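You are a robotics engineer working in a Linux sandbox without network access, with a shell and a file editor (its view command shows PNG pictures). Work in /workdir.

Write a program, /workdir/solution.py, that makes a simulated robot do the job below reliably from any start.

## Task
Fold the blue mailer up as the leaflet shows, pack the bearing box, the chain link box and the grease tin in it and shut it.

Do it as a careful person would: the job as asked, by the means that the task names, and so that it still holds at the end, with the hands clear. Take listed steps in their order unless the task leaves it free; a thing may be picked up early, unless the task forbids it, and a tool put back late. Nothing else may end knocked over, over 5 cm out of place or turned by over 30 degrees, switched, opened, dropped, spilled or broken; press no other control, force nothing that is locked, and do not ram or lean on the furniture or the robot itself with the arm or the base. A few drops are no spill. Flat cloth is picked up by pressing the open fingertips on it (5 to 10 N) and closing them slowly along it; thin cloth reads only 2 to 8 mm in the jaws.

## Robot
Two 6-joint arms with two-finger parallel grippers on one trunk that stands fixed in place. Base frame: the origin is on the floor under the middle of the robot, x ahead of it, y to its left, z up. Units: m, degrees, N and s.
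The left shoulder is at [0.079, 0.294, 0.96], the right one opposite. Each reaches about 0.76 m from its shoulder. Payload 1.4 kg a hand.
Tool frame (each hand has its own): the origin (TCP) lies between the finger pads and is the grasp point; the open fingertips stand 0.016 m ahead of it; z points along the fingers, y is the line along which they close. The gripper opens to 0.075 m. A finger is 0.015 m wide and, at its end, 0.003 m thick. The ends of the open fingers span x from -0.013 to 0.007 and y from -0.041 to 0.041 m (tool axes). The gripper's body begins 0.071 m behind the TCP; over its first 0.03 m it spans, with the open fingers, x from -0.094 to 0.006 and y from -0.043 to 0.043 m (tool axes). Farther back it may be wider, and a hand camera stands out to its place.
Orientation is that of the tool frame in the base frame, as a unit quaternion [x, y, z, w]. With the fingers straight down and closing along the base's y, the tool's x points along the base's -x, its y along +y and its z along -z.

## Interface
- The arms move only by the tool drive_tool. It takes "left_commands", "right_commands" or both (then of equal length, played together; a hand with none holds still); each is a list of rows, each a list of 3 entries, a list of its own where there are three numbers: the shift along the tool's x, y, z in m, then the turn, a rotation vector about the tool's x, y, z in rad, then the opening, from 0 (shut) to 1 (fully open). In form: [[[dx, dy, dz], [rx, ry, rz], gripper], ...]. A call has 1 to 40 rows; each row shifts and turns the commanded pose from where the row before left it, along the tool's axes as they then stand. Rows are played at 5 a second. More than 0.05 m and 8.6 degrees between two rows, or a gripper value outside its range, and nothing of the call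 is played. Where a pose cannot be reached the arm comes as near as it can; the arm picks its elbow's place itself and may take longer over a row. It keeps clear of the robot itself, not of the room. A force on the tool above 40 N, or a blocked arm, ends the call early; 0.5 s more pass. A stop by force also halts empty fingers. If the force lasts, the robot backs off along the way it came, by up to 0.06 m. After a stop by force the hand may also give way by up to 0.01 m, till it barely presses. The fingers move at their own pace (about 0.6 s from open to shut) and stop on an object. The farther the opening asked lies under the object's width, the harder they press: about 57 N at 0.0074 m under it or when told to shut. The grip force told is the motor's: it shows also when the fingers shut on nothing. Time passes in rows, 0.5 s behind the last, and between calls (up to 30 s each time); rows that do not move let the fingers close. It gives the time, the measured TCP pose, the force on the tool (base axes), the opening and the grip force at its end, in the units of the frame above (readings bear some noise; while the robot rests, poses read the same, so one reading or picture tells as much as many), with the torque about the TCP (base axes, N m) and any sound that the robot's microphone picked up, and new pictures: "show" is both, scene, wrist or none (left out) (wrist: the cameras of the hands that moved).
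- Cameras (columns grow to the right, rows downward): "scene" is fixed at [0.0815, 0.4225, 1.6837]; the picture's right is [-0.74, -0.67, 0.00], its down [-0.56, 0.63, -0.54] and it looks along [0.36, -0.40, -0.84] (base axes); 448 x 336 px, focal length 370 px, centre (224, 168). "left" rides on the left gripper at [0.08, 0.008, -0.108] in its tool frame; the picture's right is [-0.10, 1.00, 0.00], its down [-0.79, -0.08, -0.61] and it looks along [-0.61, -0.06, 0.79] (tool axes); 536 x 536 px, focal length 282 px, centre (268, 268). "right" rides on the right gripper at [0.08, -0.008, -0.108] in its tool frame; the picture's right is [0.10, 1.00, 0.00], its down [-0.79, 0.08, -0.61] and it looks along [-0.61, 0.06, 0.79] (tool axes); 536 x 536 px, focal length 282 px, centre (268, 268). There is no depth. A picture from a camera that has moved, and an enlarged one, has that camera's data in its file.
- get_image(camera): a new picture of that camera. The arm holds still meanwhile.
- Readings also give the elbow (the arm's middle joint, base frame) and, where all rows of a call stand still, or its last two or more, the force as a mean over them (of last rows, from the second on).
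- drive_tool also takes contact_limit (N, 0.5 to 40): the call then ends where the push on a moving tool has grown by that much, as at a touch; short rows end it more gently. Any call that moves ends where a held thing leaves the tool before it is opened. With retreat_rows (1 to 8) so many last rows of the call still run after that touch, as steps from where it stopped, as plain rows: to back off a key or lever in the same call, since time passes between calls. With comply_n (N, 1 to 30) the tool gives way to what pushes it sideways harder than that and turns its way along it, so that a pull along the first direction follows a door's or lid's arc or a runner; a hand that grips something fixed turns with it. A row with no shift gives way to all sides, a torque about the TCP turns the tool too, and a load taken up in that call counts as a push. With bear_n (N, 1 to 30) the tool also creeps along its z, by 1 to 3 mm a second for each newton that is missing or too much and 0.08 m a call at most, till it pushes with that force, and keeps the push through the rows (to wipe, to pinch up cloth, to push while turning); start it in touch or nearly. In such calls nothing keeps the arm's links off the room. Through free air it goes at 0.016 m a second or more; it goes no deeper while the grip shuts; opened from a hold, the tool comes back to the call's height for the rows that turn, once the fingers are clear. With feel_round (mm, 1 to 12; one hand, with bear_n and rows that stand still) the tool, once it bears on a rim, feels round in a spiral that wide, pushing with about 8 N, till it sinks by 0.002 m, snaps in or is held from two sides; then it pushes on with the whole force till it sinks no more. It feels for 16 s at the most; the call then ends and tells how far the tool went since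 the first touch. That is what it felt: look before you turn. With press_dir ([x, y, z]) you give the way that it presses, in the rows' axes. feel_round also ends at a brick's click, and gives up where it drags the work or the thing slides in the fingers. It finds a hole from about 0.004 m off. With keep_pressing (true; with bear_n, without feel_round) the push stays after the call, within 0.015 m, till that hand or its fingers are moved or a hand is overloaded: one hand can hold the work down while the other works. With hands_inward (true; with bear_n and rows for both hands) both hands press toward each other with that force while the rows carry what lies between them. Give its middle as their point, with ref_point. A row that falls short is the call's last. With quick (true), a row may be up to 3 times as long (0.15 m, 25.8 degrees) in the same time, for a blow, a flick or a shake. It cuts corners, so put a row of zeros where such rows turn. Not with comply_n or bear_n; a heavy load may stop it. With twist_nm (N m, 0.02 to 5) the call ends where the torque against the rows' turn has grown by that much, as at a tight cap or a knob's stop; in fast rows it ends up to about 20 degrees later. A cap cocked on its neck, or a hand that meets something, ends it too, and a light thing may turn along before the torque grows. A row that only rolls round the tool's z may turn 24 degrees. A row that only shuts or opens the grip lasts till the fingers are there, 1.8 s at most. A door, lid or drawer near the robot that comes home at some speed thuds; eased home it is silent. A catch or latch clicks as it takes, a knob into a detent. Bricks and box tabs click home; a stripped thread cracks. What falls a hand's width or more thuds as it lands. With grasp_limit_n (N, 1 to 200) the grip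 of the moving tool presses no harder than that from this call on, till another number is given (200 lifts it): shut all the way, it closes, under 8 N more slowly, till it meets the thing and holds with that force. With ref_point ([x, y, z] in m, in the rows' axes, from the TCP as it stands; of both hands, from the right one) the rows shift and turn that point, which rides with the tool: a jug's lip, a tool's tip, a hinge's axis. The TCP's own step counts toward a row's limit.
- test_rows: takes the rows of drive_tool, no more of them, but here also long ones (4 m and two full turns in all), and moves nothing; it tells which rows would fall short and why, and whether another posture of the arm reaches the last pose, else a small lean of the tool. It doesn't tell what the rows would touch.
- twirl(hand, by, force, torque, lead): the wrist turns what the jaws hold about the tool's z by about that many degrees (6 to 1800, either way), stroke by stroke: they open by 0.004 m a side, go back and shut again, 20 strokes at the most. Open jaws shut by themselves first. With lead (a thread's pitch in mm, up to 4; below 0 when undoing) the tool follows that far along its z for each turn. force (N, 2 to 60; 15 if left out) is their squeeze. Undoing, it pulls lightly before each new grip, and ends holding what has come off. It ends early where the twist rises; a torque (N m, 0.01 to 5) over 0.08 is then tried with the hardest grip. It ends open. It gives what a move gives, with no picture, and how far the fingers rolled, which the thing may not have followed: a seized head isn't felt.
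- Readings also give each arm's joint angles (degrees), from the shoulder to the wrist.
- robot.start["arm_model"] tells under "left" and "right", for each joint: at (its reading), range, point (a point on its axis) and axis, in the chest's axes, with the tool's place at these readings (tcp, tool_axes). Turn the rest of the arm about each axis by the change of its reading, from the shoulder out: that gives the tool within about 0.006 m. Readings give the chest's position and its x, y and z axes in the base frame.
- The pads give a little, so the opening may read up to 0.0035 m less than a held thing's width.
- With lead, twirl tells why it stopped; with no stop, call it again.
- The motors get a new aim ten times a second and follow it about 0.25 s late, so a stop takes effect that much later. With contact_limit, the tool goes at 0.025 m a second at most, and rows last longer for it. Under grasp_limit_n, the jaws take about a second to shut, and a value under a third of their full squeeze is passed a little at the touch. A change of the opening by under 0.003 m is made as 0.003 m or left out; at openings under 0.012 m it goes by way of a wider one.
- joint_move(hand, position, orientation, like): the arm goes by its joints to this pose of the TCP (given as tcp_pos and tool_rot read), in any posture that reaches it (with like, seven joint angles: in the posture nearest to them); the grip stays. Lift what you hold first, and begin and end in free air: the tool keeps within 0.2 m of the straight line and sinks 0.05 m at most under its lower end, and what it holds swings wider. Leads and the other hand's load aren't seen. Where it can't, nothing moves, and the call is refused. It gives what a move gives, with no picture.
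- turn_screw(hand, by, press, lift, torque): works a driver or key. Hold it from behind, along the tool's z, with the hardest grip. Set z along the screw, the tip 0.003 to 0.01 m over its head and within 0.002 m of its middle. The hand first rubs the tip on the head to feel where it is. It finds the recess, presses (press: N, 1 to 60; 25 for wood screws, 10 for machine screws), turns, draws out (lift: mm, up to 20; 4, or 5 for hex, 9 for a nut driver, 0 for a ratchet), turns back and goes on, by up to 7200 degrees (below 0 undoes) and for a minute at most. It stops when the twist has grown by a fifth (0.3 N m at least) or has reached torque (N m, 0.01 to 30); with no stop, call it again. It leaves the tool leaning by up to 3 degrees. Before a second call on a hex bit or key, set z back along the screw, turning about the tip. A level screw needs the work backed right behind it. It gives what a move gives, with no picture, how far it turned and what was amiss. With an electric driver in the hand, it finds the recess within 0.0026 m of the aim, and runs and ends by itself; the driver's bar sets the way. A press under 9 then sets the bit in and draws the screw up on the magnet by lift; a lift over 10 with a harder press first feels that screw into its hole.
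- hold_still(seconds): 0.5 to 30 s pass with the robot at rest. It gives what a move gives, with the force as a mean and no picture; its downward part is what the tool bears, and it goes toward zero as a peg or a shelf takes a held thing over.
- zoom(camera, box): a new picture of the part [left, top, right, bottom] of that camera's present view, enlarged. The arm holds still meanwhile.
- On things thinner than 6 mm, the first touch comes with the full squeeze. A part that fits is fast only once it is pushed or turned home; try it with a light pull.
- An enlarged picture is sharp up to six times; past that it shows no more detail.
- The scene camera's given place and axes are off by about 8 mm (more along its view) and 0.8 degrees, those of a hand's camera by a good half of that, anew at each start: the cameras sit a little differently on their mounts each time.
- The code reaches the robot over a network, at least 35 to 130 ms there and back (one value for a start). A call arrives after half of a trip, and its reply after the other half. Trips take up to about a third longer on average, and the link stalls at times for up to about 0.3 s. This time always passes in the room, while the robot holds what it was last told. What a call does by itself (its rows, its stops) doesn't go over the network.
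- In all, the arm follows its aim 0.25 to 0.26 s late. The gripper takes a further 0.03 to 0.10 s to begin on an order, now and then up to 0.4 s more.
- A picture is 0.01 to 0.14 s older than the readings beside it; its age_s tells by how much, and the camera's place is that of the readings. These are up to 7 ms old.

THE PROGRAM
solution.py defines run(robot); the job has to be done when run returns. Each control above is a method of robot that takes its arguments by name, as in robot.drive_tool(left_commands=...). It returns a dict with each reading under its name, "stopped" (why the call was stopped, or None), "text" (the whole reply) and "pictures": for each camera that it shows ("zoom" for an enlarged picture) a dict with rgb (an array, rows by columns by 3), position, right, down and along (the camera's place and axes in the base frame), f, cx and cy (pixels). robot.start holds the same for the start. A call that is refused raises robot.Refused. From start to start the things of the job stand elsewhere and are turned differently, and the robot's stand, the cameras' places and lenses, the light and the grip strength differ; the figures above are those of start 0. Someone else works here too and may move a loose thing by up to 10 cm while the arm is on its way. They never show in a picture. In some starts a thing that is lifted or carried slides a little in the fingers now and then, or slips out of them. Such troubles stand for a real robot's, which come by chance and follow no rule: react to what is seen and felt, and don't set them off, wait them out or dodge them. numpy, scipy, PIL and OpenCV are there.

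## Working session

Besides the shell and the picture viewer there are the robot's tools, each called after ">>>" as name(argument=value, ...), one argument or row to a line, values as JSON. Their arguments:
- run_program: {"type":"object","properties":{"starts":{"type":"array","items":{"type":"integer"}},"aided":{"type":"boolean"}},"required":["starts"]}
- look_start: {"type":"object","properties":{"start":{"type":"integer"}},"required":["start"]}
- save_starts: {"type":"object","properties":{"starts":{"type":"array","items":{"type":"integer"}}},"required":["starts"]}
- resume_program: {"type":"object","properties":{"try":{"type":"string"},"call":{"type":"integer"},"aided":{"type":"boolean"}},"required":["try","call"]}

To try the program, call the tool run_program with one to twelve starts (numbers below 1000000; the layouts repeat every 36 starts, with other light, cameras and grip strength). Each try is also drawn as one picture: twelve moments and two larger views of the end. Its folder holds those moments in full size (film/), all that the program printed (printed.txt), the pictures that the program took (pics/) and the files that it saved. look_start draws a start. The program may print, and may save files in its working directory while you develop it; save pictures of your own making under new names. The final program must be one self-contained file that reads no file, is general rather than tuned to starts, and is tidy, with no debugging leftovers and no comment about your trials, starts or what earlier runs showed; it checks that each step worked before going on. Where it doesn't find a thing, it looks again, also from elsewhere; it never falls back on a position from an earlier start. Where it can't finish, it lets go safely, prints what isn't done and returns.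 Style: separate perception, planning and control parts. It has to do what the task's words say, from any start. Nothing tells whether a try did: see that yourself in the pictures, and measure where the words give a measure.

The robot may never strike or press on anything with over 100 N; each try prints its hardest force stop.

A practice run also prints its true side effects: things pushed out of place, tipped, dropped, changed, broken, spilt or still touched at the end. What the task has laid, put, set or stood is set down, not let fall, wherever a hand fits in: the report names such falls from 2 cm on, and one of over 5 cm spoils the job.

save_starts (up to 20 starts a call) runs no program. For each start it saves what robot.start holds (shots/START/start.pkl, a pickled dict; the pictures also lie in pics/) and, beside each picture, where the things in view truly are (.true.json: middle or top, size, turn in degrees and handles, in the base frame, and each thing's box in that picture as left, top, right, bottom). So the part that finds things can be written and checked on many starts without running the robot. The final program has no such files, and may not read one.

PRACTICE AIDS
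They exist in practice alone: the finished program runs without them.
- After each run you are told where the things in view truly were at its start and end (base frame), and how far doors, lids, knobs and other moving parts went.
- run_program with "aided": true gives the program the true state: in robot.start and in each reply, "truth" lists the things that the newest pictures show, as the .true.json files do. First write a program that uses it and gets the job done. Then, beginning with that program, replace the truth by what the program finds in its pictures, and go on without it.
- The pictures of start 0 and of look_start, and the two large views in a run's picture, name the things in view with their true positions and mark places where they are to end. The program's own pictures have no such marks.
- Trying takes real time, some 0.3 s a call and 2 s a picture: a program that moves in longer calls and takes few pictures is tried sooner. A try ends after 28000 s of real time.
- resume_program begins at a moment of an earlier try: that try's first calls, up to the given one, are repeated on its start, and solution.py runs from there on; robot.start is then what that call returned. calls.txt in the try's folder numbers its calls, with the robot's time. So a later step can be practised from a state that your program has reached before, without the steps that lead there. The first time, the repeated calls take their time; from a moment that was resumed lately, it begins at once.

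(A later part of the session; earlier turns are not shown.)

```bash
cd /workdir; cat dev/a_base.py dev/b_model.py
```

```text
"""Fold the blue roll-end mailer, pack the three spares into it and shut it."""
import re
from copy import copy
from functools import partial
from itertools import product

import cv2
import numpy as np
from scipy.ndimage import map_coordinates
from scipy.optimize import minimize
from scipy.spatial import ConvexHull, cKDTree
from scipy.spatial.transform import Rotation

HANDS = ("left", "right")
MM = 1e-3
EX, EY, EZ = np.eye(3)
FULL_GAP = 0.075
BENCH = 0.74


def other(hand):
    return HANDS[1 - HANDS.index(hand)]


def side_of(hand):
    return 1 - 2 * HANDS.index(hand)


class JobFailed(Exception):
    """A step could not be done."""


# =============================================================================
# Geometry
# =============================================================================

def unit(v):
    v = np.asarray(v, float)
    return v / np.linalg.norm(v)


def skew(v):
    return np.array([[0, -v[2], v[1]], [v[2], 0, -v[0]], [-v[1], v[0], 0.0]])


def exp_rot(v):
    angle = np.linalg.norm(v)
    if angle < 1e-12:
        return np.eye(3)
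    k = skew(np.asarray(v) / angle)
    return np.eye(3) + np.sin(angle) * k + (1 - np.cos(angle)) * k @ k


def log_rot(m):
    v = np.array([m[2, 1] - m[1, 2], m[0, 2] - m[2, 0], m[1, 0] - m[0, 1]]) / 2
    sine, cosine = np.linalg.norm(v), (np.trace(m) - 1) / 2
    if cosine < -0.9:
        return Rotation.from_matrix(m).as_rotvec()
    return v if sine < 1e-12 else v * np.arctan2(sine, cosine) / sine


def turn(axis, degrees):
    return exp_rot(unit(axis) * np.radians(degrees))


def tool_axes(z, x):
    """Tool orientation with the fingers along z and the camera side toward x."""
    z = unit(z)
    x = unit(np.asarray(x, float) - z * np.dot(x, z))
    return np.column_stack([x, np.cross(z, x), z])


def wrap(degrees, period=360.0):
    return (degrees + period / 2) % period - period / 2


def heading(v):
    return np.degrees(np.arctan2(v[1], v[0]))


class Pose:
    """A rigid transform: position p and orientation R."""

    def __init__(self, p=(0, 0, 0), R=None):
        self.p = np.array(p, float)
        self.R = np.eye(3) if R is None else np.array(R, float)

    def __matmul__(self, other):
        if isinstance(other, Pose):
            return Pose(self.p + self.R @ other.p, self.R @ other.R)
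        return np.asarray(other, float) @ self.R.T + self.p

    def inverse(self):
        return Pose(-self.R.T @ self.p, self.R.T)

    def shifted(self, d):
        return Pose(self.p + d, self.R)

    def toward(self, other, share):
        return Pose(self.p + share * (other.p - self.p),
                    self.R @ exp_rot(share * log_rot(self.R.T @ other.R)))

    def gap(self, other):
        """Distance in m and angle in degrees to another pose."""
        return (np.linalg.norm(other.p - self.p),
                np.degrees(np.linalg.norm(log_rot(self.R.T @ other.R))))


def about(point, axis, degrees):
    R = turn(axis, degrees)
    return Pose(point - R @ np.asarray(point, float), R)


DOWN = tool_axes(-EZ, -EX)


# =============================================================================
# The mailer: its own frame has the origin on the middle of the floor's upper
# face, x toward the lid, y to the left and z up.
# =============================================================================

CARD = 0.003
HALF_DEPTH, HALF_WIDTH, WALL = 0.0564, 0.0933, 0.0628


def in_outline(outline, point):
    return cv2.pointPolygonTest((outline[:, :2] / MM).astype("f4"),
                                (float(point[0] / MM), float(point[1] / MM)), False) >= 0


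def outline_samples(outline, spacing):
    """Points along an outline and the outward normals there."""
    for a, b in zip(outline, np.roll(outline, -1, 0)):
        length = np.linalg.norm(b - a)
        if length < 0.006:
            continue
        along = (b - a) / length
        normal = np.cross(along, EZ)
        if in_outline(outline, (a + b) / 2 + normal * 0.5 * MM):
            normal = -normal
        for s in np.linspace(0.002, length - 0.002, max(2, int(length / spacing))):
            yield a + along * s, normal


class Panel:
    """A flat piece of the blank, hinged to its parent; a positive angle folds it up."""

    def __init__(self, parent, hinge, axis, outline):
        self.parent = parent
        self.hinge = np.r_[np.array(hinge) * MM, -CARD / 2]
        self.axis = np.r_[axis, 0.0]
        self.outline = np.c_[np.array(outline, float) * MM, np.zeros(len(outline))]
        hull = ConvexHull(self.outline[:, :2])
        self.side_middles = np.c_[hull.points[hull.simplices].mean(1), np.zeros(len(hull.simplices))]
        hull = hull.equations
        self.normals = np.vstack([EZ, -EZ, np.c_[hull[:, :2], np.zeros(len(hull))]])
        self.offsets = np.r_[0, CARD, -hull[:, 2]]
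        low, high = self.outline.min(0), self.outline.max(0)
        grid = np.mgrid[low[0]:high[0]:0.006, low[1]:high[1]:0.006].reshape(2, -1).T
        self.cloud = np.array([np.r_[p, 0] for p in grid if self.covers(p)]
                              + [p for p, _ in outline_samples(self.outline, 0.005)]) - EZ * CARD / 2

    def covers(self, point):
        return in_outline(self.outline, point)


def _mirrored(points):
    return [(x, -y) for x, y in points]


def _both_sides(half):
    return half + _mirrored(half)[::-1]


def _blank():
    panels = {
        "floor": Panel(None, (0, 0), (1, 0), _both_sides([(-56.4, 93.3), (56.4, 93.3)])),
        "front": Panel("floor", (-56.4, 0), (0, 1), _both_sides(
            [(-108.6, 3), (-111, 8.5), (-119, 11.4), (-119, 90), (-56.4, 90)])),
        "back": Panel("floor", (56.4, 0), (0, -1), _both_sides([(56.4, 90), (119.3, 90)])),
        "lid": Panel("back", (119.3, 0), (0, -1), _both_sides([(119.3, 82.3), (228.6, 82.3)])),
        "tuck": Panel("lid", (228.6, 0), (0, -1), _both_sides(
            [(228.6, 77.3), (265, 77.3), (273, 75.6), (280, 71), (284.4, 64), (286, 56)])),
    }
    ear = [(59.5, 89.9), (59.5, 138.3), (64, 142.4), (101, 142.4), (115.2, 117), (117, 89.9)]
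    sides = [
        ("ear_back", "back", (88, 89.9), ear),
        ("ear_front", "front", (-88, 89.9), [(-x, y) for x, y in ear]),
        ("outer", "floor", (0, 93.3), [(-56.4, 93.3), (-57.8, 98), (-57.8, 156.3),
                                       (57.8, 156.3), (57.8, 98), (56.4, 93.3)]),
        ("top", "outer", (0, 156.3), [(-53.7, 156.3), (-53.7, 163), (53.7, 163), (53.7, 156.3)]),
        ("inner", "top", (0, 163), [(-53.7, 163), (-50.5, 223.8), (50.5, 223.8), (53.7, 163)]),
        ("wing", "lid", (174, 81.6), [(122, 81.6), (123, 89), (127, 99.3), (136, 112.7),
                                      (149.7, 124.5), (168.5, 135.9), (203.4, 135.9), (222, 81.6)]),
    ]
    for side in (1, -1):
        for name, parent, (x, y), outline in sides:
            panels[sided(name, side)] = Panel(
                parent if parent in panels else sided(parent, side), (x, side * y), (side, 0),
                outline if side > 0 else _mirrored(outline))
    return panels


def sided(name, side):
    return name + ("_left" if side > 0 else "_right")


PANELS = _blank()
SLOTS = [np.array([(sx * x, sy * y, 0) for x, y in ((18, 84.6), (41.6, 84.6), (41.6, 89), (18, 89))]) * MM
         for sx in (1, -1) for sy in (1, -1)]


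def crease_of(name):
    """The narrow top of a side wall bends as much as the inner wall does, so they share one angle."""
    return name.replace("top", "inner")


CREASES = [name for name in PANELS if name != "floor" and crease_of(name) == name]


def lineage(name):
    """The creases between the panel and the floor."""
    return [] if name == "floor" else [crease_of(name)] + lineage(PANELS[name].parent)


def carried_by(crease):
    """The panels that move when this crease bends."""
    return [name for name in PANELS if crease in lineage(name)]


def _joined(name, point, normal):
    """Whether the panel goes on into another one at this point of its outline."""
    return any(panel.covers(point + normal * 0.0015) for other, panel in PANELS.items()
               if panel.parent == name or other == PANELS[name].parent)


def _edges(name):
    """Points on the panel's cut edges and on the outside of its creases, and the edges' directions there."""
    samples = [(p - EZ * depth, np.cross(n, EZ)) for p, n in outline_samples(PANELS[name].outline, 0.005)
               for depth in ((CARD,) if _joined(name, p, n) else (0, CARD))
               if not (abs(p[1]) > 0.22 and 0.016 < abs(p[0]) < 0.044)
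               and not (name == "front" and abs(p[1]) < 0.013 and p[0] < -0.1)]
    return np.array([p for p, _ in samples]), np.array([along for _, along in samples])


EDGES = {name: _edges(name) for name in PANELS}
BLUE_FACES = {name: np.array([True, True] + [_joined(name, *side) for side in zip(panel.side_middles, panel.normals[2:])])
              for name, panel in PANELS.items()}


class Mailer:
    """Where the mailer stands, and how far each crease is bent, in degrees."""

    def __init__(self, pose, angles=None):
        self.pose, self.angles = pose, {name: (angles or {}).get(name, 0.0) for name in CREASES}
        self.panels = {"floor": pose}
        for name, panel in list(PANELS.items())[1:]:
            self.panels[name] = self.panels[panel.parent] @ about(panel.hinge, panel.axis, self.angles[crease_of(name)])

    def bent(self, angles):
        return Mailer(self.pose, self.angles | angles)

    def placed(self, pose):
        return Mailer(pose, self.angles)

    def is_rolled(self, side):
        return bool(self.angles[sided("inner", side)] > 80)

    def opening(self):
        """How many degrees the lid stands above its shut position."""
        return 180 - self.angles["back"] - self.angles["lid"]

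    def crease(self, name):
        """A point on the panel's hinge and the hinge's axis, in the base frame."""
        return self.panels[name] @ PANELS[name].hinge, self.panels[name].R @ PANELS[name].axis

    def cloud(self, without=()):
        return np.vstack([self.panels[name] @ panel.cloud for name, panel in PANELS.items() if name not in without])

    def cast(self, origin, rays):
        """How far along each ray the card lies, and whether it shows a blue face there."""
        depth, blue = np.full(len(rays), np.inf), np.zeros(len(rays), bool)
        for name, panel in PANELS.items():
            pose = self.panels[name]
            closing = rays @ pose.R @ panel.normals.T + 1e-12
            crossing = (panel.offsets - panel.normals @ (pose.inverse() @ origin)) / closing
            entry = np.where(closing < 0, crossing, -np.inf)
            near = entry.max(1)
            hit = (near > 0) & (near < np.minimum(depth, np.where(closing > 0, crossing, np.inf).min(1)))
            depth[hit], blue[hit] = near[hit], BLUE_FACES[name][entry[hit].argmax(1)]
        return depth, blue


def _flat_rim():
    rim = [(p, -n) for slot in SLOTS for p, n in outline_samples(slot, 0.005)]
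    for panel in PANELS.values():
        for p, n in outline_samples(panel.outline, 0.005):
            at_tab = abs(p[1]) > 0.22 and 0.016 < abs(p[0]) < 0.044
            if not at_tab and not any(q.covers(p + n * 0.004) for q in PANELS.values()):
                rim.append((p, n))
    return np.array([p for p, _ in rim]), np.array([n for _, n in rim])


FLAT_RIM = _flat_rim()
```

```bash
cd /workdir; cat dev/c_arm.py dev/e_plan.py
```

```text
# =============================================================================
# Arm model: nominal kinematics, and the errors that are measured anew each time
# =============================================================================

MOVING_JOINTS = [0, 1, 3, 4, 5, 6]


def joint_reading(reply, hand):
    return np.radians(np.array(reply[hand + "_joint angles"])[MOVING_JOINTS])


def pose_reading(reply, hand):
    return Pose(reply[hand + "_tcp_pos"], Rotation.from_quat(reply[hand + "_tool_rot"]).as_matrix())


def picture_pose(picture):
    axes = np.column_stack([picture["right"], picture["down"], picture["along"]])
    return Pose(picture["position"], Rotation.from_matrix(axes).as_matrix())


class Chain:
    """The arm as its motors see it."""

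    LINK_MASS = np.array([1.2, 1.0, 0.45, 0.4, 0.6])
    STIFFNESS = np.array([80.0, 80.0, 80.0, 10.0, 10.0, 10.0])

    def __init__(self, start, hand):
        model, chest = start["arm_model"][hand], np.array(start["chest position"])
        self.home = np.radians(np.array(model["at"])[MOVING_JOINTS])
        self.limits = np.radians(np.array(model["range"])[MOVING_JOINTS])
        self.limits[2, 0] = np.radians(26)
        self.points = np.array(model["point"])[MOVING_JOINTS] + chest
        self.axes = np.array([unit(a) for a in np.array(model["axis"])[MOVING_JOINTS]])
        self.tool = Pose(np.array(model["tcp"]) + chest,
                         Rotation.from_matrix(np.array(model["tool_axes"]).T).as_matrix())
        self._k = np.array([skew(a) for a in self.axes])
        self._kk = self._k @ self._k

    def forward(self, q):
        """The tool's pose, and each joint's point and axis."""
        d = (q - self.home)[:, None, None]
        turns = np.eye(3) + np.sin(d) * self._k + (1 - np.cos(d)) * self._kk
        R, t = np.eye(3), np.zeros(3)
        points, axes = np.empty((6, 3)), np.empty((6, 3))
        for i in range(6):
            points[i], axes[i] = R @ self.points[i] + t, R @ self.axes[i]
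            R = R @ turns[i]
            t = points[i] - R @ self.points[i]
        return Pose(R @ self.tool.p + t, R @ self.tool.R), points, axes

    def jacobian(self, q, at=None):
        pose, points, axes = self.forward(q)
        return pose, np.vstack([np.cross(axes, (pose.p if at is None else at) - points).T, axes.T])

    def weight_torque(self, q):
        """Roughly what the arm's own weight puts on each joint, in N m."""
        pose, points, axes = self.forward(q)
        centres = np.vstack([(points[1:4] + points[2:5]) / 2, points[5], pose @ [-0.04, 0, -0.1]])
        mass = np.cumsum(self.LINK_MASS[::-1])[::-1]
        moment = np.cumsum((centres * self.LINK_MASS[:, None])[::-1], 0)[::-1]
        arm = moment - mass[:, None] * points[1:]
        return np.r_[0, 9.81 * (arm[:, 0] * axes[1:, 1] - arm[:, 1] * axes[1:, 0])]

    def lead(self, q, force):
        """How far the command must lie beyond q for the tool to exert this force, as far as is safe."""
        if not force.any():
            return np.zeros(6)
        lead = self.jacobian(q)[1][:3].T @ force / self.STIFFNESS
        return lead / max(1.0, np.abs(lead).max() / np.radians(9))

    def inverse(self, goal, seed, margin=0.0, steps=40):
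        """Joint angles for a pose, and what is left of the error in m."""
        low, high = self.limits[:, 0] + margin, self.limits[:, 1] - margin
        q = np.clip(seed, low, high)
        for _ in range(steps):
            pose, jac = self.jacobian(q)
            error = np.r_[goal.p - pose.p, 0.2 * log_rot(goal.R @ pose.R.T)]
            if error @ error < 1e-10:
                break
            jac[3:] *= 0.2
            step = jac.T @ np.linalg.solve(jac @ jac.T + 5e-5 * np.eye(6), error)
            before, q = q, np.clip(q + step * min(1.0, 0.5 / np.abs(step).max()), low, high)
            if np.abs(q - before).max() < 2e-5:
                break
        return q, np.linalg.norm(error)


class ArmModel:
    """Where the tool and its camera truly are, given the motors' readings.

    The errors are, six numbers each: joint offsets, the arm's footing, the camera's
    mount, the joints' sag under weight, and their play."""

    PRIOR = np.r_[np.zeros(18), np.radians([0, 0.04, 0.1, 1.0, 1.5, 1.3]),
                  np.radians([0.17, 0.1, 0.07, 0.13, 0.17, 0.3])]
    SPREAD = np.r_[np.radians([0.5, 0.6, 0.7, 2.5, 2.0, 1.5]),
                   np.radians([0.4, 0.8, 0.4]), [0.012, 0.012, 0.008],
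                   np.radians([0.45, 0.45, 0.45]), [0.005, 0.005, 0.005],
                   np.radians([1e-3, 0.04, 0.08, 0.3, 0.5, 0.6]),
                   np.radians([0.04, 0.04, 0.04, 0.05, 0.06, 0.08])]

    def __init__(self, start, hand):
        self.chain = Chain(start, hand)
        self.mount = pose_reading(start, hand).inverse() @ picture_pose(start["pictures"][hand])
        self.errors = self.PRIOR.copy()

    def _footing(self):
        R, base = exp_rot(self.errors[6:9]), self.chain.points[0]
        return Pose(base - R @ base + self.errors[9:12], R)

    def _bend(self, q, way):
        return self.errors[:6] + self.errors[18:24] * self.chain.weight_torque(q) - self.errors[24:] * way

    def give(self, q, force):
        """How far the joints give, unseen by the motors, when the tool exerts this force."""
        return -self.errors[18:24] * (self.chain.jacobian(q)[1][:3].T @ force)

    def true_mount(self):
        return Pose(self.mount.p + self.errors[15:18], exp_rot(self.errors[12:15]) @ self.mount.R)

    def tool(self, q, way=0.0):
        """way: for each joint, the sign of its last motion."""
        return self._footing() @ self.chain.forward(q + self._bend(q, way))[0]

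    def camera(self, q, way=0.0):
        return self.tool(q, way) @ self.true_mount()

    def camera_jacobian(self, q, way):
        """The camera's shift and turn in the base frame for a change of each error."""
        tool, camera = self.tool(q, way), self.camera(q, way)
        joints = self.chain.jacobian(q + self._bend(q, way), at=self._footing().inverse() @ camera.p)[1]
        zero, eye = np.zeros((3, 3)), np.eye(3)
        footing = np.block([[-skew(camera.p - self.chain.points[0]), eye], [eye, zero]])
        mount = np.block([[zero, tool.R], [tool.R, zero]])
        return np.hstack([joints, footing, mount, joints * self.chain.weight_torque(q), -joints * way])

    def solve(self, goal, seed, way=0.0, margin=np.radians(3)):
        """The readings at which the tool truly has this pose, and the miss in m."""
        goal = self._footing().inverse() @ goal
        bent, miss = self.chain.inverse(goal, seed + self._bend(seed, way), steps=30, margin=-0.1)
        q = bent - self._bend(bent - self.errors[:6], way)
        over = np.maximum(self.chain.limits[:, 0] + margin - q, q - self.chain.limits[:, 1] + margin)
        return q, miss + 0.2 * max(0.0, over.max())


# =============================================================================
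# Planning: free space
# =============================================================================

class Step:
    """A true tool pose to pass, with the gap of the fingers (m), the force to exert (N)
    and the bends that the mailer should then have."""

    def __init__(self, pose, gap=None, force=(0, 0, 0), speed=None, bends=None):
        self.pose, self.gap, self.force = pose, gap, np.array(force, float)
        self.speed, self.bends, self.fits = speed, bends, True

    def moved(self, motion):
        return Step(motion @ self.pose, self.gap, motion.R @ self.force, self.speed, self.bends)


def _hand_spheres():
    """Spheres that fill the shut hand (x, y, z, radius), and how each moves with the gap."""
    spheres = []
    for height, thick, width in ((2, 3, 12), (8, 4, 18), (15, 5, 24), (24, 6.5, 32),
                                 (35, 10, 42), (49, 14, 56), (66, 21, 84)):
        for x in np.linspace(6 - thick / 2, 6 - width + thick / 2, int(np.ceil(width / max(thick, 7)))):
            spheres += [(x, side * thick / 2, 16 - height, thick / 2, side / 2) for side in (1, -1)]
    spheres += [(x, y, -88, 19, 0) for x in (-77, -44, -11) for y in (-28, 0, 28)]
    spheres += [(-44, 0, -122, 34, 0), (-44, 0, -160, 34, 0),
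                (88, 0, -116, 20, 0), (55, 0, -128, 10, 0), (20, 0, -138, 12, 0)]
    spheres = np.array(spheres, float)
    return spheres[:, :4] * MM, spheres[:, 4]


HAND_SPHERES, HAND_SLIDE = _hand_spheres()
FINGER_END = np.count_nonzero(HAND_SPHERES[:, 2] > -0.012)


def arm_spheres(model, q, gap):
    """Spheres round the hand and the arm, from the fingertips to the elbow."""
    return _spheres(model.tool(q), model.chain.forward(q)[1], gap)


def _spheres(tool, joints, gap):
    hand = tool @ (HAND_SPHERES[:, :3] + np.outer(HAND_SLIDE * gap, EY))
    _, shoulder, elbow, wrist, knuckle, _ = joints
    links = [np.r_[knuckle, 0.052], np.r_[(knuckle + wrist) / 2, 0.05], np.r_[(shoulder + elbow) / 2, 0.045]]
    links += [np.r_[wrist + (elbow - wrist) * k, 0.054] for k in (0, 0.25, 0.5, 0.75, 1)]
    return np.vstack([np.c_[hand, HAND_SPHERES[:, 3]], links])


def outside(*excess):
    return np.linalg.norm(np.maximum(excess, 0), axis=0)


def body_clearance(chain, q, gap):
    """How far this command keeps off those that the robot refuses: near its shelf, shoulder or upper arm."""
    tool, joints, _ = chain.forward(q)
    spheres = _spheres(tool, joints, gap)[:len(HAND_SPHERES) + 2]
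    centres, radii = spheres[:, :3], np.maximum(spheres[:, 3], 0.02 * (np.arange(len(spheres)) > FINGER_END))
    shelf = outside(centres[:, 0] - 0.16, centres[:, 2] - 0.85)
    shoulder = outside(np.linalg.norm(centres[:, :2] - joints[0, :2], axis=1), centres[:, 2] - 0.93) - 0.045
    upper = joints[2] - joints[1]
    nearest = joints[1] + np.outer(np.clip((centres - joints[1]) @ upper / (upper @ upper), 0, 1), upper)
    return (np.min([shelf, shoulder, np.linalg.norm(centres - nearest, axis=1) - 0.042], 0) - radii).min() - 0.008


class Room:
    """The bench, the walls, and on the right the tray, the leaflet behind it
    and the rack beside it. Where the tray's spares lie tells how far off those two must be."""

    def __init__(self, spares=None, handled=None):
        self.clutter, self.leaflet, self.rack, self.things = 0.025, 0.49, -0.58, None
        if spares:
            places = np.array([pose.p for pose in spares.values()])
            self.clutter, self.leaflet = 0.004, max(0.49, places[:, 0].max() + 0.055)
            self.rack = min(-0.41, places[:, 1].min() - 0.14)
            self.things = cKDTree(np.vstack([pose @ spare.cloud for spare, pose in spares.items() if spare is not handled]
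                                            + [np.zeros((1, 3))]))

    def clearance(self, spheres):
        x, y, z, radius = spheres.T

        tray = outside(y, z - BENCH - self.clutter)
        if self.things:
            tray = np.minimum(tray, self.things.query(spheres[:, :3])[0] - 0.004)
        leaflet = outside(y - 0.07, 0.85 * (self.leaflet - x) + 0.52 * (z - BENCH), z - 1.02)
        rack = outside(y - self.rack, 0.36 - x)
        return np.min([z - BENCH, 0.72 - x, 0.64 - y, y + 0.58, tray, leaflet, rack], 0) - radius


ROOM = Room()


def sphere_distances(ours, theirs):
    if len(theirs) == 0:
        return np.full(len(ours), np.inf)
    between = np.linalg.norm(ours[:, None, :3] - theirs[:, :3], axis=2)
    return (between - theirs[:, 3]).min(1) - ours[:, 3]


class Space:
    """What an arm has to keep clear of: the room, card, and the other arm's spheres."""

    ARM_MARGIN = 0.018

    def __init__(self, cloud, other=np.zeros((0, 4)), room=ROOM):
        self.tree, self.other, self.room = cKDTree(cloud), other, room

    def clearance(self, spheres, touching=False):
        """The least distance to anything; when touching, the fingers' ends may meet card and bench."""
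        card = self.tree.query(spheres[:, :3], distance_upper_bound=0.1)[0] - CARD / 2 - spheres[:, 3]
        room = self.room.clearance(spheres)
        if touching:
            card[:FINGER_END] = np.inf
            room[:FINGER_END] = 3 * room[:FINGER_END] + 0.012
        return min(card.min(), room.min(), self.arm_clearance(spheres))

    def arm_clearance(self, spheres):
        return sphere_distances(spheres, self.other).min() - self.ARM_MARGIN


def find_posture(model, pose, near=None):
    """Joint angles for a true tool pose, or None."""
    bearing = np.radians(heading(pose.p - model.chain.points[0])) * np.sign(model.chain.axes[0, 2])
    seeds = [np.r_[bearing, np.radians([35, 90, 55, 90, roll])] for roll in (-60, 60)]
    for seed in seeds if near is None else [near]:
        q, miss = model.solve(pose, seed)
        if miss < 5e-4 and body_clearance(model.chain, q, 0.03) > 0:
            return q
    return None


def joint_margin(model, q):
    """Degrees to the nearest joint limit."""
    return np.degrees(min((q - model.chain.limits[:, 0]).min(), (model.chain.limits[:, 1] - q).min()))


def find_route(model, start, goal, gap, space, load=np.zeros((0, 3)), margin=0.015):
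    """Postures that lead from start to goal through free space; load: points of a held thing, in the tool's frame."""
    def room_at(q):
        held = np.c_[model.tool(q) @ load, np.full(len(load), 0.006)]
        return min(space.clearance(np.vstack([held, arm_spheres(model, q, gap)])), body_clearance(model.chain, q, gap) + 0.005)

    leeway = [(q, min(margin, room_at(q) - 0.002)) for q in (start, goal)]

    def free(a, b):
        for k in np.linspace(0, 1, int(np.degrees(np.abs(b - a).max()) / 2) + 2)[1:]:
            q = a + (b - a) * k
            needed = min(least + 0.06 * np.abs(q - end).max() for end, least in leeway)
            if room_at(q) < min(margin, needed):
                return False
        return True

    def ways_out(q):
        pose, out = model.tool(q), [q]
        for shift in (-0.05 * pose.R[:, 2], 0.06 * EZ, -0.1 * pose.R[:, 2], 0.12 * EZ):
            backed = find_posture(model, pose.shifted(shift), q)
            if backed is not None and free(q, backed):
                out.append(backed)
        return out

    if free(start, goal):
        return [goal]
    exits, entries = ways_out(start), ways_out(goal)
    pairs = [(a, b) for a in exits for b in entries]
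    for a, b in sorted(pairs, key=lambda ab: np.abs(ab[0] - start).sum() + np.abs(ab[1] - goal).sum()):
        if free(a, b):
            return [a, b, goal]
    chance = np.random.default_rng(0)
    low, high = model.chain.limits.T
    for attempt in range(300):
        a, b = pairs[chance.integers(len(pairs))]
        via = a + (b - a) * chance.uniform(0, 1, 6) + chance.normal(0, 0.1 + attempt / 500, 6)
        via = np.clip(via - [0, chance.uniform(0, 0.6), 0, 0, 0, 0], low + 0.1, high - 0.1)
        if room_at(via) > margin and free(a, via) and free(via, b):
            return [a, via, b, goal]
    raise JobFailed("there is no free way for the arm")


class Stroke:
    """Steps for one hand, in named parts, checked for reach and room; it may touch the handled panels."""

    def __init__(self, handled=(), **parts):
        self.handled, self.parts, self.grips = handled, parts, {}
        self.postures, self.spheres, self.merit = [], [], -np.inf

    def steps(self):
        return [step for part in self.parts.values() for step in part]

    def rate(self, model, space_at, to_beat=-np.inf):
        """The merit is the least of all margins, in mm of room or degrees of joint range."""
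        q, gap, bends, merit = None, 0.0, {}, np.inf
        for step in self.steps():
            q = find_posture(model, step.pose, q) if step.fits else None
            if q is None:
                return
            gap, bends = gap if step.gap is None else step.gap, step.bends or bends
            spheres = arm_spheres(model, q, gap)
            space = space_at(bends, self.handled)
            room = space.clearance(spheres, touching=True)
            self.postures.append(q)
            self.spheres.append(spheres)
            command = q + model.chain.lead(q, step.force)
            if step.force.any():
                self.spheres.append(arm_spheres(model, command, gap))
                room = min(room, space.arm_clearance(self.spheres[-1]))
            merit = min(merit, room / MM + 6, body_clearance(model.chain, command, gap) / MM,
                        joint_margin(model, q), (np.degrees(q[2]) - 22) / 1.5)
            if merit <= to_beat:
                return
        self.merit = merit

    def swept(self):
        """Spheres round all the room that the arm takes on its way."""
        spheres = np.vstack(self.spheres)
        return spheres[np.unique(np.round(spheres / 0.004), axis=0, return_index=True)[1]]


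def spaces(mailer, others=np.zeros((0, 4)), room=ROOM):
    """Gives the Space for any bends of this mailer."""
    known = {}

    def space_at(bends, handled):
        key = tuple(bends.items()), handled
        if key not in known:
            known[key] = Space(mailer.bent(bends).cloud(handled), others, room)
        return known[key]
    return space_at


def choose_stroke(model, mailer, designs, space_at, enough=12.0):
    """Of these ways to do a thing, the first with enough margin, or else the one with the most.

    A design makes a stroke for a mailer; the stroke returned keeps its design. None if none works."""
    best = None
    for design in designs:
        stroke = design(mailer)
        stroke.design = design
        stroke.rate(model, space_at, best.merit if best else 0.0)
        if stroke.merit > (best.merit if best else 0.0):
            best = stroke
            if best.merit >= enough:
                break
    return best
```

```bash
cd /workdir; cat dev/e_strokes.py
```

```text
# =============================================================================
# Planning: what the hands do
# =============================================================================

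TIP = np.array([0, 0, 0.016])
SHOULDERS = {"left": np.array([0.06, 0.3, 0.96]), "right": np.array([0.06, -0.3, 0.96])}
PARKED = np.radians([-35, 0, 95, 80, 90, 0])
BENCH_FRONT = 0.34


def bench_place(x, y, yaw):
    return Pose([x, y, BENCH + CARD], turn(EZ, yaw))


# Where the mailer has to stand for the arms to reach each of its parts.
WALL_PLACES = {"back": bench_place(0.375, 0.23, 14), "front": bench_place(0.42, 0.232, -5)}
EAR_PLACES = dict.fromkeys([("back", 1), ("front", 1), ("front", -1)], bench_place(0.365, 0.235, 4)) | {
    ("back", -1): bench_place(0.41, 0.222, -26)}
SIDE_PLACE = bench_place(0.372, 0.232, -3)


def at(R, point, tool_point=TIP):
    """The tool pose that has this point of the tool at that place."""
    return Pose(np.asarray(point) - R @ tool_point, R)


def leaning(hand, point, lean, swing=0.0, roll=0.0):
    """Fingers down, rolled, then leant away from the shoulder or, by swing, to a side of that."""
    return turn(EZ, heading(point - SHOULDERS[hand]) + swing) @ turn(EY, -lean) @ turn(EZ, roll) @ DOWN


def any_attitude(hand, point, chance):
    ahead, aside, roll = chance.uniform([-15, -35, -100], [55, 35, 100])
    swing = heading([ahead, aside])
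    return leaning(hand, point, np.hypot(ahead, aside), swing, roll - swing)


def leading_corner(R, way=-EZ):
    """The point of the shut fingertips that, going this way, meets a face first."""
    return TIP + np.clip(8 * way @ R, -1, 1) * [0.0055, 0.0028, 0]


def survey_postures(model, hand, blank, count, chance):
    """Postures that look at the flat blank and together tell most about the arm's errors."""
    postures = []
    for _ in range(3000):
        point = blank.p + chance.uniform([-0.15, -0.2, 0.07], [0.12, 0.15, 0.18])
        R = any_attitude(hand, point, chance)
        camera, sight = Pose(point, R) @ model.mount.p, R @ unit([-0.33, 0, 0.9])
        if sight[2] > -0.65 or camera[2] < 0.86 or camera[0] < 0.24 or point[0] < 0.28 or point[1] < -0.03:
            continue
        if np.linalg.norm(camera + sight * (blank.p[2] - camera[2]) / sight[2] - blank @ [0.03, 0, 0]) > 0.11:
            continue
        q, miss = model.solve(Pose(point, R), model.chain.home, margin=np.radians(8))
        if miss < 1e-4 and min(ROOM.clearance(arm_spheres(model, q, FULL_GAP)).min(), body_clearance(model.chain, q, FULL_GAP)) > 0.025:
            postures.append(q)
            if len(postures) == 50:
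                break
    weights = np.diag([2000] * 3 + [300] * 3)
    lessons = [weights @ model.camera_jacobian(q, np.zeros(6)) * ArmModel.SPREAD for q in postures]
    known, chosen = np.eye(30), []
    for _ in range(min(count, len(postures))):
        k = int(np.argmax([np.linalg.slogdet(known + lesson.T @ lesson)[1] for lesson in lessons]))
        known += lessons[k].T @ lessons[k]
        lessons.pop(k)
        chosen.append(postures.pop(k))
    return sorted(chosen, key=lambda q: q[5])


def viewing_posture(model, hand, view, mailer, names, space, chance):
    """A posture from which this hand's camera tells most about the mailer's place and these creases."""
    target = np.mean([mailer.panels[name] @ PANELS[name].outline.mean(0) for name in [*names, "floor"]], 0)
    options = []
    for _ in range(300):
        R = any_attitude(hand, target, chance)
        camera = target - R @ unit([-0.6, 0, 0.8]) * chance.uniform(0.2, 0.33)
        q = find_posture(model, at(R, camera, model.mount.p))
        if q is None or joint_margin(model, q) < 5:
            continue
        spheres = arm_spheres(model, q, 0.0)
        if space.clearance(spheres) < 0.02:
            continue
        there = view.taken_from(model.camera(q), np.vstack([spheres, space.other]))
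        edges = EdgeSet(there, there.pose, mailer)
        rates = pixel_rates(mailer, names, edges.owners, edges.points, edges.slope) * np.r_[0.1, 0.1, [1] * (len(names) + 1)]
        options.append((np.trace(np.linalg.inv(rates.T @ rates + 10 * np.eye(len(names) + 3))), len(options), q))
        if len(options) == 14:
            break
    return min(options)[2] if options else None


def bracing(push, lift):
    return np.r_[-0.8 * push[:2], lift]


def drag_steps(pose, spot, force, start, goal):
    path = np.array([start.toward(goal, k) @ spot for k in np.linspace(0, 1, 7)])
    return [Step(pose.shifted(b - path[0]), force=force * (0.6 * (b - a) / (np.linalg.norm(b - a) + 2e-4) - EZ))
            for a, b in zip(path, path[1:])]


def drag_spots(hand, mailer):
    """Flat parts of the mailer, in mm, on which this hand may press to slide it."""
    side = 1 if hand == "left" else -1
    if mailer.angles["back"] < 20:
        spots = [(20, 125), (0, 125), (40, 125), (0, 70)]
    else:
        spots = [(0, 185), (20, 185), (38, 185), (30, 150)]
    return [(x, side * y) for x, y in spots]


def press_stroke(hand, spot, attitude, force, mailer, gap=0.0, push=None, goal=None):
    """The fingertips press on a flat part of the mailer, to bear a push or to drag it to a goal."""
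    point = mailer.pose @ spot
    R = leaning(hand, point, *attitude)
    down = at(R, point, leading_corner(R))
    parts = {"approach": [Step(down.shifted(0.05 * EZ), gap=gap), Step(down.shifted(0.008 * EZ))],
             "press": [Step(down, speed=0.02), Step(down, force=-force / 2 * EZ), Step(down, force=-force * EZ)]}
    if push is not None:
        parts["brace"] = [Step(down, force=bracing(push, -force))]
    if goal is not None:
        parts["drag"] = drag_steps(down, spot, force, mailer.pose, goal)
    parts["approach"][0].fits = goal is None and point[0] > BENCH_FRONT or goal is not None and (goal @ spot)[0] > BENCH_FRONT
    return Stroke(**parts)


def press_designs(hand, spots, force, gap=0.0, **more):
    """With a gap, both fingertips have to touch, so the hand is not rolled."""
    attitudes = [(lean, swing, 0) for lean in (0, 15, 28, 40, 50) for swing in (0, -25, 25, -50, 50, -80, 80)]
    if not gap:
        attitudes += [(lean, swing, roll) for lean, swing, _ in attitudes if lean for roll in (-45, 45, -90, 90)]
    attitudes.sort(key=lambda a: a[0] + abs(a[1]) / 4 + abs(a[1] + a[2]) / 6)
    return [partial(press_stroke, hand, np.r_[spot, 0] * MM, attitude, force, gap=gap, **more)
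            for spot in spots for attitude in attitudes]


class Swing:
    """Polar coordinates about a crease, at some distance along it."""

    def __init__(self, mailer, name, along=0.0):
        hinge, self.axis = mailer.crease(name)
        self.up = mailer.panels[PANELS[name].parent].R[:, 2]
        self.out = np.cross(self.up, self.axis)
        self.centre = hinge + along * self.axis

    def radial(self, angle):
        return np.cos(np.radians(angle)) * self.out + np.sin(np.radians(angle)) * self.up

    def point(self, angle, radius, ahead=0.0):
        return self.centre + radius * self.radial(angle) + ahead * self.radial(angle + 90)


def pusher(way, lean, tilt, flip):
    """Orientation of shut fingers that push along a level way with their flat side, and
    their foremost corner. They point ahead by tilt, and sideways, off the robot, by lean."""
    side = np.cross(EZ, way)
    side *= np.sign(side @ [1, 0.3, 0])
    z = unit(side * np.sin(np.radians(lean)) - EZ * np.cos(np.radians(lean)) + way * np.tan(np.radians(tilt)))
    x = np.cross(way, z)
    R = tool_axes(z, x * np.sign(x @ side) * flip)
    return R, np.array([leading_corner(R)[0], 0.003 * np.sign(R[:, 1] @ way), TIP[2]])


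def rest_angle(overbend):
    return 0.57 * (overbend - 10)


def spring_force(name, angle, rest, radius):
    """What it takes to hold a flap that rests at that angle at this one, pushing so far from its crease."""
    length = np.ptp(PANELS[name].outline @ PANELS[name].axis)
    return length / radius * np.clip((angle - rest) / (10 + 0.75 * max(rest, 0)), 0, 1)


def lift_stroke(name, along, length, path, lean, flip, mailer):
    """Takes a flap up off the bench by friction, the fingers pushing on its edge as they rise,
    and tips it over along a path of bends."""
    way = -Swing(mailer, name, along).out

    def slope(bends):
        return sum(bends.get(crease, 0) for crease in lineage(name))

    def step(shape, beyond, under, force=0.0, down=0.0, **more):
        R, corner = pusher(way, lean, np.interp(slope(shape), (20, 55), (-4, 10)), flip)
        swing = Swing(mailer.bent(shape), name, along)
        radial = swing.radial(shape[name])
        point = swing.point(shape[name], length + beyond) - under * (radial if radial @ way > 0 else EZ)
        return Step(at(R, point, corner), force=-force * radial - down * EZ, **more)

    def rising(bends):
        angle = slope(bends)
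        under, force = np.interp(angle, (50, 80), (0.0015, 0.011)), np.interp(angle, (40, 75), (6, 0))
        return step(bends, -0.004, under, force, speed=0.008 + min(angle, 90) / 1800, bends=bends)

    flat, rest = {name: 0}, {crease: rest_angle(top) for crease, top in path[-1].items()}
    back = [{crease: top + k * (rest[crease] - top) for crease, top in path[-1].items()} for k in (0.25, 0.5, 0.75, 1)]
    clear = step(rest | {name: rest[name] - 10}, 0.014, 0, bends=rest)
    return Stroke(
        handled=tuple(panel for crease in path[-1] for panel in carried_by(crease)),
        approach=[step(flat, 0.005, -0.04, gap=0.0), step(flat, 0.005, -0.006)],
        touch=[step(flat, 0.005, 0.002, speed=0.015)] + [step(flat, 0.005, 0.0025, down=4)] * 3
        + [step(flat, -0.004, 0.0025, 9, down=3, speed=0.01)] * 2 + [step(flat, -0.004, 0.0025, 7.5, down=1.5)] * 2,
        work=[step(flat, -0.004, 0.0015, 7, speed=0.002)] + [rising({name: a}) for a in range(3, 43, 3)]
        + [rising(bends) for bends in path],
        leave=[step(bends, -0.004, 0.008, bends=bends) for bends in back] + [clear, Step(clear.pose.shifted(0.025 * EZ))])


def ear_lifts(wall):
    ear = sided("ear_" + wall, 1)
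    return [partial(lift_stroke, ear, -0.005 if wall == "back" else 0.005, 0.0525,
                    [{ear: angle} for angle in range(48, 112, 7)], 0, flip) for flip in (-1, 1)]


def curled(side, outer, roll):
    """The bends of a side wall whose inner half is rolled over by this angle."""
    return {sided("outer", side): outer, sided("inner", side): roll / 2}


def side_lifts(side):
    path = [curled(side, 0, roll) for roll in range(48, 105, 7)]
    return [partial(lift_stroke, sided("inner", side), 0.0, 0.0608, path, lean, flip)
            for lean in (0, 10, 18) for flip in (1, -1)]


def side_panels(side):
    return tuple(sided(name, side) for name in ("outer", "top", "inner", "ear_front", "ear_back"))


def raise_side_stroke(side, along, lean, flip, mailer):
    """Shut fingers get behind the lifted inner wall and raise the outer wall by it."""
    outer, inner = sided("outer", side), sided("inner", side)
    wall = Swing(mailer, outer, side * along)

    def step(angle, roll, behind=0.0, force=0.0):
        bends, direction = curled(side, angle, roll), angle + roll
        R, corner = pusher(-wall.out, lean, 22, flip)
        edge = Swing(mailer.bent(bends), inner, side * along).point(roll / 2, 0.0608, -CARD / 2)
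        face = max(direction, 83)
        point = edge - 0.025 * wall.radial(face) - behind * wall.radial(face + 90)
        return Step(at(R, point, corner), force=force * wall.radial(direction + 90), bends=bends)

    now, rolled = mailer.angles[outer], 2 * mailer.angles[inner]
    roll, rest = max(rolled + 12, 56), max(rolled, 32)
    start, clear = step(now, rolled, 0.012), step(46, rest, 0.015)
    return Stroke(
        handled=side_panels(side),
        approach=[Step(start.pose.shifted(0.04 * EZ), gap=0.0), start],
        work=[step(now, r, force=1) for r in np.linspace(rolled, roll, 3)]
        + [step(angle, roll, force=1.5) for angle in np.linspace(now, 92, 10)[1:]],
        leave=[step(92 - 46 * k, roll + k * (rest - roll)) for k in np.linspace(0.2, 1, 5)]
        + [clear, Step(clear.pose.shifted(0.04 * EZ))])


def roll_stroke(side, along, lean, flip, mailer):
    """Astride the half raised side, one finger backs the outer wall while the other rolls the
    inner one over the ears and down; then the two pinch its tabs home."""
    outer, inner = sided("outer", side), sided("inner", side)
    wall = Swing(mailer, outer, side * along)

    def astride(angle, roll, radius, tilt, gap, behind=0.0, **more):
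        """The outer fingertip is behind the outer wall, at this radius."""
        R, corner = pusher(-wall.out, lean, tilt, flip)
        corner[1] = -np.sign(corner[1]) * gap / 2
        return Step(at(R, wall.point(angle, radius, -CARD / 2 - behind), corner), gap=gap,
                    bends=curled(side, angle, roll), **more)

    def sweeping(angle, roll, behind=0.0, **more):
        """The inner fingertip is on the back of the inner wall; the hand opens as the wall rises."""
        tilt, gap, reach = (np.interp(angle, (45, 75, 90), values)
                            for values in ((22, 36, 44), (0.02, 0.046, 0.046), (0.036, 0.032, 0.028)))
        R, corner = pusher(-wall.out, lean, tilt, flip)
        corner[1] = np.sign(corner[1]) * (gap / 2 + 0.002)
        bends = curled(side, angle, roll)
        point = Swing(mailer.bent(bends), inner, side * along).point(roll / 2, reach, -CARD / 2 - behind)
        return Step(at(R, point, corner), gap=gap, bends=bends, **more)

    now, rolled = mailer.angles[outer], 2 * mailer.angles[inner]
    roll, start = max(rolled, 62), sweeping(now, rolled, 0.014)
    sweep = [sweeping(now, (rolled + roll) / 2)] + [sweeping(angle, roll, force=-1.5 * wall.out)
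                                                    for angle in np.linspace(now, 90, 7)]
    rolling = [astride(90, max(roll, r), radius * MM, tilt, gap * MM, force=-2 * EZ, speed=0.02)
               for r, radius, tilt, gap in ((75, 50, 35, 44), (90, 48, 25, 41), (115, 45, 10, 37),
                                            (135, 36, 3, 36), (150, 20, 0, 37))]
    pinched, ironed = (astride(90, 180, radius, 0, 0.01) for radius in (0.02, 0.01))
    stroke = Stroke(
        handled=side_panels(side),
        approach=[Step(start.pose.shifted(0.02 * (wall.out + EZ)), gap=start.gap), start],
        sweep=sweep + rolling[:2], work=rolling[2:],
        pinch=[pinched] + [Step(pinched.pose, gap=0.0)] * 15,
        ease=[Step(pinched.pose)] * 6,
        iron=[Step(pinched.pose, force=-force * EZ) for force in (5, 10, 15)]
        + [Step(ironed.pose, force=-18 * EZ, speed=0.008)] * 2,
        relax=[Step(ironed.pose, force=-force * EZ) for force in (12, 6, 2)],
        leave=[Step(ironed.pose, gap=gap * MM) for gap in (13, 13, 13, 18, 24, 30, 30)]
        + [Step(ironed.pose.shifted(0.075 * EZ), bends=ironed.bends)])
    stroke.grips = {"pinch": 50, "ease": 14, "iron": 14, "relax": 14}
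    return stroke


def side_designs(stroke, side):
    return [partial(stroke, side, along, lean, flip)
            for along in (-0.01, -0.018) for lean in (26, 32, 20, 38) for flip in (-1, 1)]


UPRIGHT = 87.5


def brace_stroke(side, out, lean, flip, mailer):
    """The open fingertips press on the top edges of two folded ears, so far out from the walls,
    and draw them together, which holds the front and the back wall upright."""
    ears = [sided("ear_front", side), sided("ear_back", side)]
    goal = {"front": UPRIGHT + 1, "back": UPRIGHT + 1} | dict.fromkeys(ears, 90)
    height = np.interp(out, (0.0271, 0.0525), (0.1152, 0.101))

    def step(share, force=0.0, **more):
        bends = {name: mailer.angles[name] + share * (angle - mailer.angles[name]) for name, angle in goal.items()}
        front, back = (mailer.bent(bends).panels[ear] @ [x, side * (0.0899 + out), -CARD / 2]
                       for ear, x in zip(ears, (-height, height)))
        y = flip * unit(back - front)
        z = mailer.pose.R @ turn(EX, -side * lean) @ -EZ
        R = tool_axes(z - y * (z @ y), np.cross(y, z))
        gap = np.linalg.norm(back - front) - 0.006
        overhang = side * (mailer.pose.inverse() @ ((front + back) / 2))[1] - 0.0895
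        inward = force * max(overhang, 0) / 0.055 + share
        step = Step(at(R, (front + back) / 2), gap=gap, bends=bends,
                    force=mailer.pose.R @ [0, -side * inward, -force], **more)
        step.fits = gap < FULL_GAP
        return step

    start = step(0)
    return Stroke(
        handled=tuple(ears),
        approach=[Step(start.pose.shifted(0.035 * EZ), gap=start.gap), Step(start.pose.shifted(0.008 * EZ))],
        press=[step(0, speed=0.015), step(0, 4), step(0, 8), step(0, 10)],
        work=[step(share, 10 + 4 * share) for share in np.linspace(0, 1, 9)[1:]])


def brace_designs(side):
    return [partial(brace_stroke, side, out, lean, flip)
            for out in (0.034, 0.038, 0.042) for lean in (18, 24) for flip in (-1, 1)]


def carry_stroke(wall, slant, flip, path, mailer):
    """Pinches the wall's left ear and turns the wall by it, there and back to where it will rest.

    path: the ear's angle for some angles of the wall, from the lowest to the highest."""
    ear, outward = sided("ear_" + wall, 1), 1 if wall == "back" else -1
    now, ear_now, top = mailer.angles[wall], mailer.angles[ear], path[-1][0]
    spot = np.array([outward * (HALF_DEPTH + 0.034 + slant * 0.00022), 0.128, -CARD / 2])
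    grip = Pose(spot, tool_axes(turn(EZ, -outward * slant) @ -EY, flip * outward * EX))

    def held(angle, ear_angle=None, **more):
        bends = {wall: angle, ear: np.interp(angle, *zip(*path)) if ear_angle is None else ear_angle}
        return Step(mailer.bent(bends).panels[ear] @ grip, bends=bends, **more)

    def bearing(angle):
        return held(angle, force=-np.interp(angle, (100, 160), (2, 5)) * EZ)

    def off(step, distance):
        return step.pose.shifted(distance * mailer.bent(step.bends).panels[ear].R[:, 1])

    lowest = np.clip(path[0][0], now, now + 10)
    rest = np.clip(rest_angle(top), lowest, 88)
    first, start, last = held(lowest), held(now, ear_now), held(rest)
    start.pose.R = first.pose.R
    gap = 0.018 + 0.0007 * (abs(first.bends[ear] - ear_now) + lowest - now)
    angles = np.linspace(lowest, top, 2 + int(top - lowest) // 8)[1:]
    ears = [ear for _, ear in path]
    ear_rest = np.clip(max(ear_now, rest_angle(max(ears))), None, min(ears) + 30)
    return Stroke(
        handled=(ear,),
        approach=[Step(off(start, 0.052), gap=gap), Step(off(start, 0.038))],
        grasp=[Step(start.pose), Step(first.pose, gap=0.006, bends=first.bends), Step(first.pose, gap=0.0)],
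        work=[bearing(a) for a in angles],
        back=[bearing(a) for a in angles[-2::-1] if a > rest + 3] + [last],
        release=[Step(last.pose, gap=0.024)] * 3,
        leave=[Step(off(last, 0.015) @ Pose(-0.03 * EZ), bends={wall: rest, ear: ear_rest})])


def carry_plans(wall):
    """Groups of ways to turn a wall by its ear, those that take it farthest first, with how far."""
    def group(slants, flip, paths):
        return paths[0][-1][0], [partial(carry_stroke, wall, slant, flip, path) for path in paths for slant in slants]

    if wall == "front":
        return [group((41, 37, 45), 1, [((0, ear), (60, 28), (85, 0), (105, -18), (120, -25)) for ear in (35, 48)])]
    over = ((75, 25), (90, 8), (110, -12), (130, -25), (165, -33))
    return [group((39, 42, 36, 46), 1, [((low, ear), *over) for low in (46, 52) for ear in (32, 38, 26)]),
            group((36, 32, 28), -1, [((30, ear), (60, 65), (top, 60)) for top in (95, 88) for ear in (60, 70, 80)]),
            group((0, -5, -10), -1, [((0, ear), (20, 80), (top, 80)) for top in (62, 55) for ear in (50, 60, 70)])]


def tip_over_stroke(name, along, length, top, tilt, flip, mailer):
    """Gets behind the edge of a flap that stands off the bench, and pushes it over."""
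    swing, now = Swing(mailer, name, along), mailer.angles[name]
    R, corner = pusher(-swing.out, 0, tilt, flip)
    rest = rest_angle(top)

    def step(angle, beyond=0.0, force=0.0, bend=None):
        under_edge = swing.point(min(angle, 90), length) + beyond * swing.out - 0.013 * EZ
        point = under_edge if angle < 90 else swing.point(angle, length - 0.013, -CARD / 2)
        return Step(at(R, point, corner), force=force * swing.radial(angle + 90), bends={name: bend or angle})

    first, clear = step(now, 0.014), step(min(rest, 90) - 18, 0.006, bend=rest)
    return Stroke(
        approach=[Step(first.pose.shifted(0.04 * EZ), gap=0.0), first],
        work=[step(a, force=a / 60) for a in np.linspace(now, top, 2 + int(top - now) // 9)],
        leave=[step(a, bend=max(a, rest)) for a in np.linspace(top, min(rest, 90) - 10, 8)[1:]]
        + [clear, Step(clear.pose.shifted(0.035 * EZ))])


def push_stroke(name, along, radius, top, lever, first, last, mailer):
    """Pushes a flap round with the fingertips, and lets it spring back.

    lever: no part of the fingers may touch it nearer to its crease than this;
    first and last: the tool's orientations at the two ends of the push, in the mailer's frame."""
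    swing, now = Swing(mailer, name, along), mailer.angles[name]
    rest = max(now, rest_angle(top))
    extent = (PANELS[name].outline - PANELS[name].hinge) @ PANELS[name].axis - along

    def step(angle, behind=0.0, force=0.0):
        R = mailer.pose.R @ Pose(R=first).toward(Pose(R=last), np.clip((angle - now) / (top - now), 0, 1)).R
        way = swing.radial(angle + 90)
        step = Step(at(R, swing.point(angle, radius, -CARD / 2 - behind), leading_corner(R, way)),
                    force=force * way, bends={name: angle if force or behind > 0.01 else max(angle, rest)})
        centres, radii = step.pose @ HAND_SPHERES[:, :3] - swing.centre, HAND_SPHERES[:, 3]
        out, height = centres @ swing.radial(angle), centres @ swing.axis
        facing = (out > 0) & (out < radius + 0.012) & (height > extent.min() - radii / 2) & (height < extent.max() + radii / 2)
        allowed = np.where(out < lever, 0.0, 0.004) - behind / 2
        step.fits = not np.any(facing & (centres @ way + radii + CARD / 2 > allowed))
        return step

    start, clear = step(now, 0.013), step(rest - 5, 0.008)
    return Stroke(
        handled=(name,),
        approach=[Step(start.pose @ Pose(-0.055 * EZ), gap=0.0), start],
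        work=[step(a, force=0.3 + 0.85 * spring_force(name, a, now, radius)) for a in np.linspace(now, top, 2 + int(top - now) // 12)],
        leave=[step(a) for a in np.linspace(top, rest, 6)[1:]] + [clear, Step(clear.pose @ Pose(-0.06 * EZ))])


ATTITUDES = [turn(EZ, bearing) @ turn(EY, -lean) @ turn(EZ, roll) @ DOWN
             for lean, bearings in ((0, 1), (15, 6), (30, 12), (42, 16), (54, 18))
             for bearing in np.arange(bearings) * 360 / bearings for roll in range(0, 360, 30)]


def steered_designs(model, mailer, design, space_at):
    """Fills in the two orientations of a design: pairs, near to each other, that suit its two ends."""
    firsts, lasts = [], []
    for R in ATTITUDES:
        stroke = design(R, R, mailer)
        work = stroke.parts["work"]
        for suited, steps in ((firsts, [work[0], *stroke.parts["approach"]]), (lasts, work[-1:])):
            end = Stroke(stroke.handled, end=steps)
            end.rate(model, space_at, 3.0)
            if end.merit > 3.0:
                suited.append((min(end.merit, 16), R, end.postures[0]))
    pairs = sorted(product(firsts, lasts), key=lambda pair: (
        6 * np.abs(pair[0][2] - pair[1][2]).sum() - min(pair[0][0], pair[1][0])))
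    return [partial(design, first[1], last[1]) for first, last in pairs[:80]]




def seat_stroke(side, along, lean, flip, mailer):
    """The shut fingertips press on the top of the rolled side wall, which sends its tabs home."""
    wall = Swing(mailer, sided("outer", side), side * along)
    R, corner = pusher(-wall.out, lean, 0, flip)
    top = at(R, wall.point(90, 0.0645, 0.004), corner * [1, 0, 1])
    return Stroke(
        handled=side_panels(side),
        approach=[Step(top.shifted(0.03 * EZ), gap=0.0), Step(top.shifted(0.008 * EZ))],
        work=[Step(top, speed=0.02)] + [Step(top, force=-force * EZ) for force in (4, 8, 12, 16, 20, 20, 20)],
        leave=[Step(top, force=-10 * EZ), Step(top), Step(top.shifted(0.035 * EZ))])


def slide_steps(pose, start, goal):
    """The steps of a hand that holds the mailer and slides it from start to goal."""
    return [Step(start.toward(goal, k) @ start.inverse() @ pose, force=-2 * EZ) for k in np.linspace(0, 1, 6)[1:]]


def clasp_stroke(name, along, lean, flip, force, mailer, push=None, goal=None):
    """The jaws take the front wall or a finished side wall, to bear a push or to slide the mailer to a goal."""
    wall = Swing(mailer, name, along)
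    R, corner = pusher(-wall.out, lean, 0, flip)
    pose = at(R, wall.point(90, 0.036, 0.0033 * (name != "front")), corner * [1, 0, 1])
    parts = {"approach": [Step(pose.shifted(0.045 * EZ), gap=0.032), Step(pose)],
             "press": [Step(pose, gap=0.0)] * 9 + [Step(pose, force=-force * k * EZ) for k in (0.5, 1)]}
    if push is not None:
        parts["brace"] = [Step(pose, force=bracing(push, -force))]
    if goal is not None:
        parts["slide"] = slide_steps(pose, mailer.pose, goal)
    stroke = Stroke(("front",) if name == "front" else side_panels(int(np.sign(PANELS[name].hinge[1]))), **parts)
    stroke.grips = {"press": 12}
    return stroke


def clasp_designs(side, force, **more):
    return [partial(clasp_stroke, sided("outer", side), side * along, lean, flip, force, **more)
            for along in (-0.01, -0.022) for lean in (26, 34, 18, 42) for flip in (-1, 1)]


def front_clasp_designs(side, force, **more):
    return [partial(clasp_stroke, "front", side * along, -side * lean, flip, force, **more)
            for along in (0.035, 0.05) for lean in (15, 25, 5, 35) for flip in (-1, 1)]


def seat_designs(side):
    return [partial(seat_stroke, side, along, lean, flip) for along in (0, -0.015) for lean in (26, 18, 34) for flip in (-1, 1)]
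```

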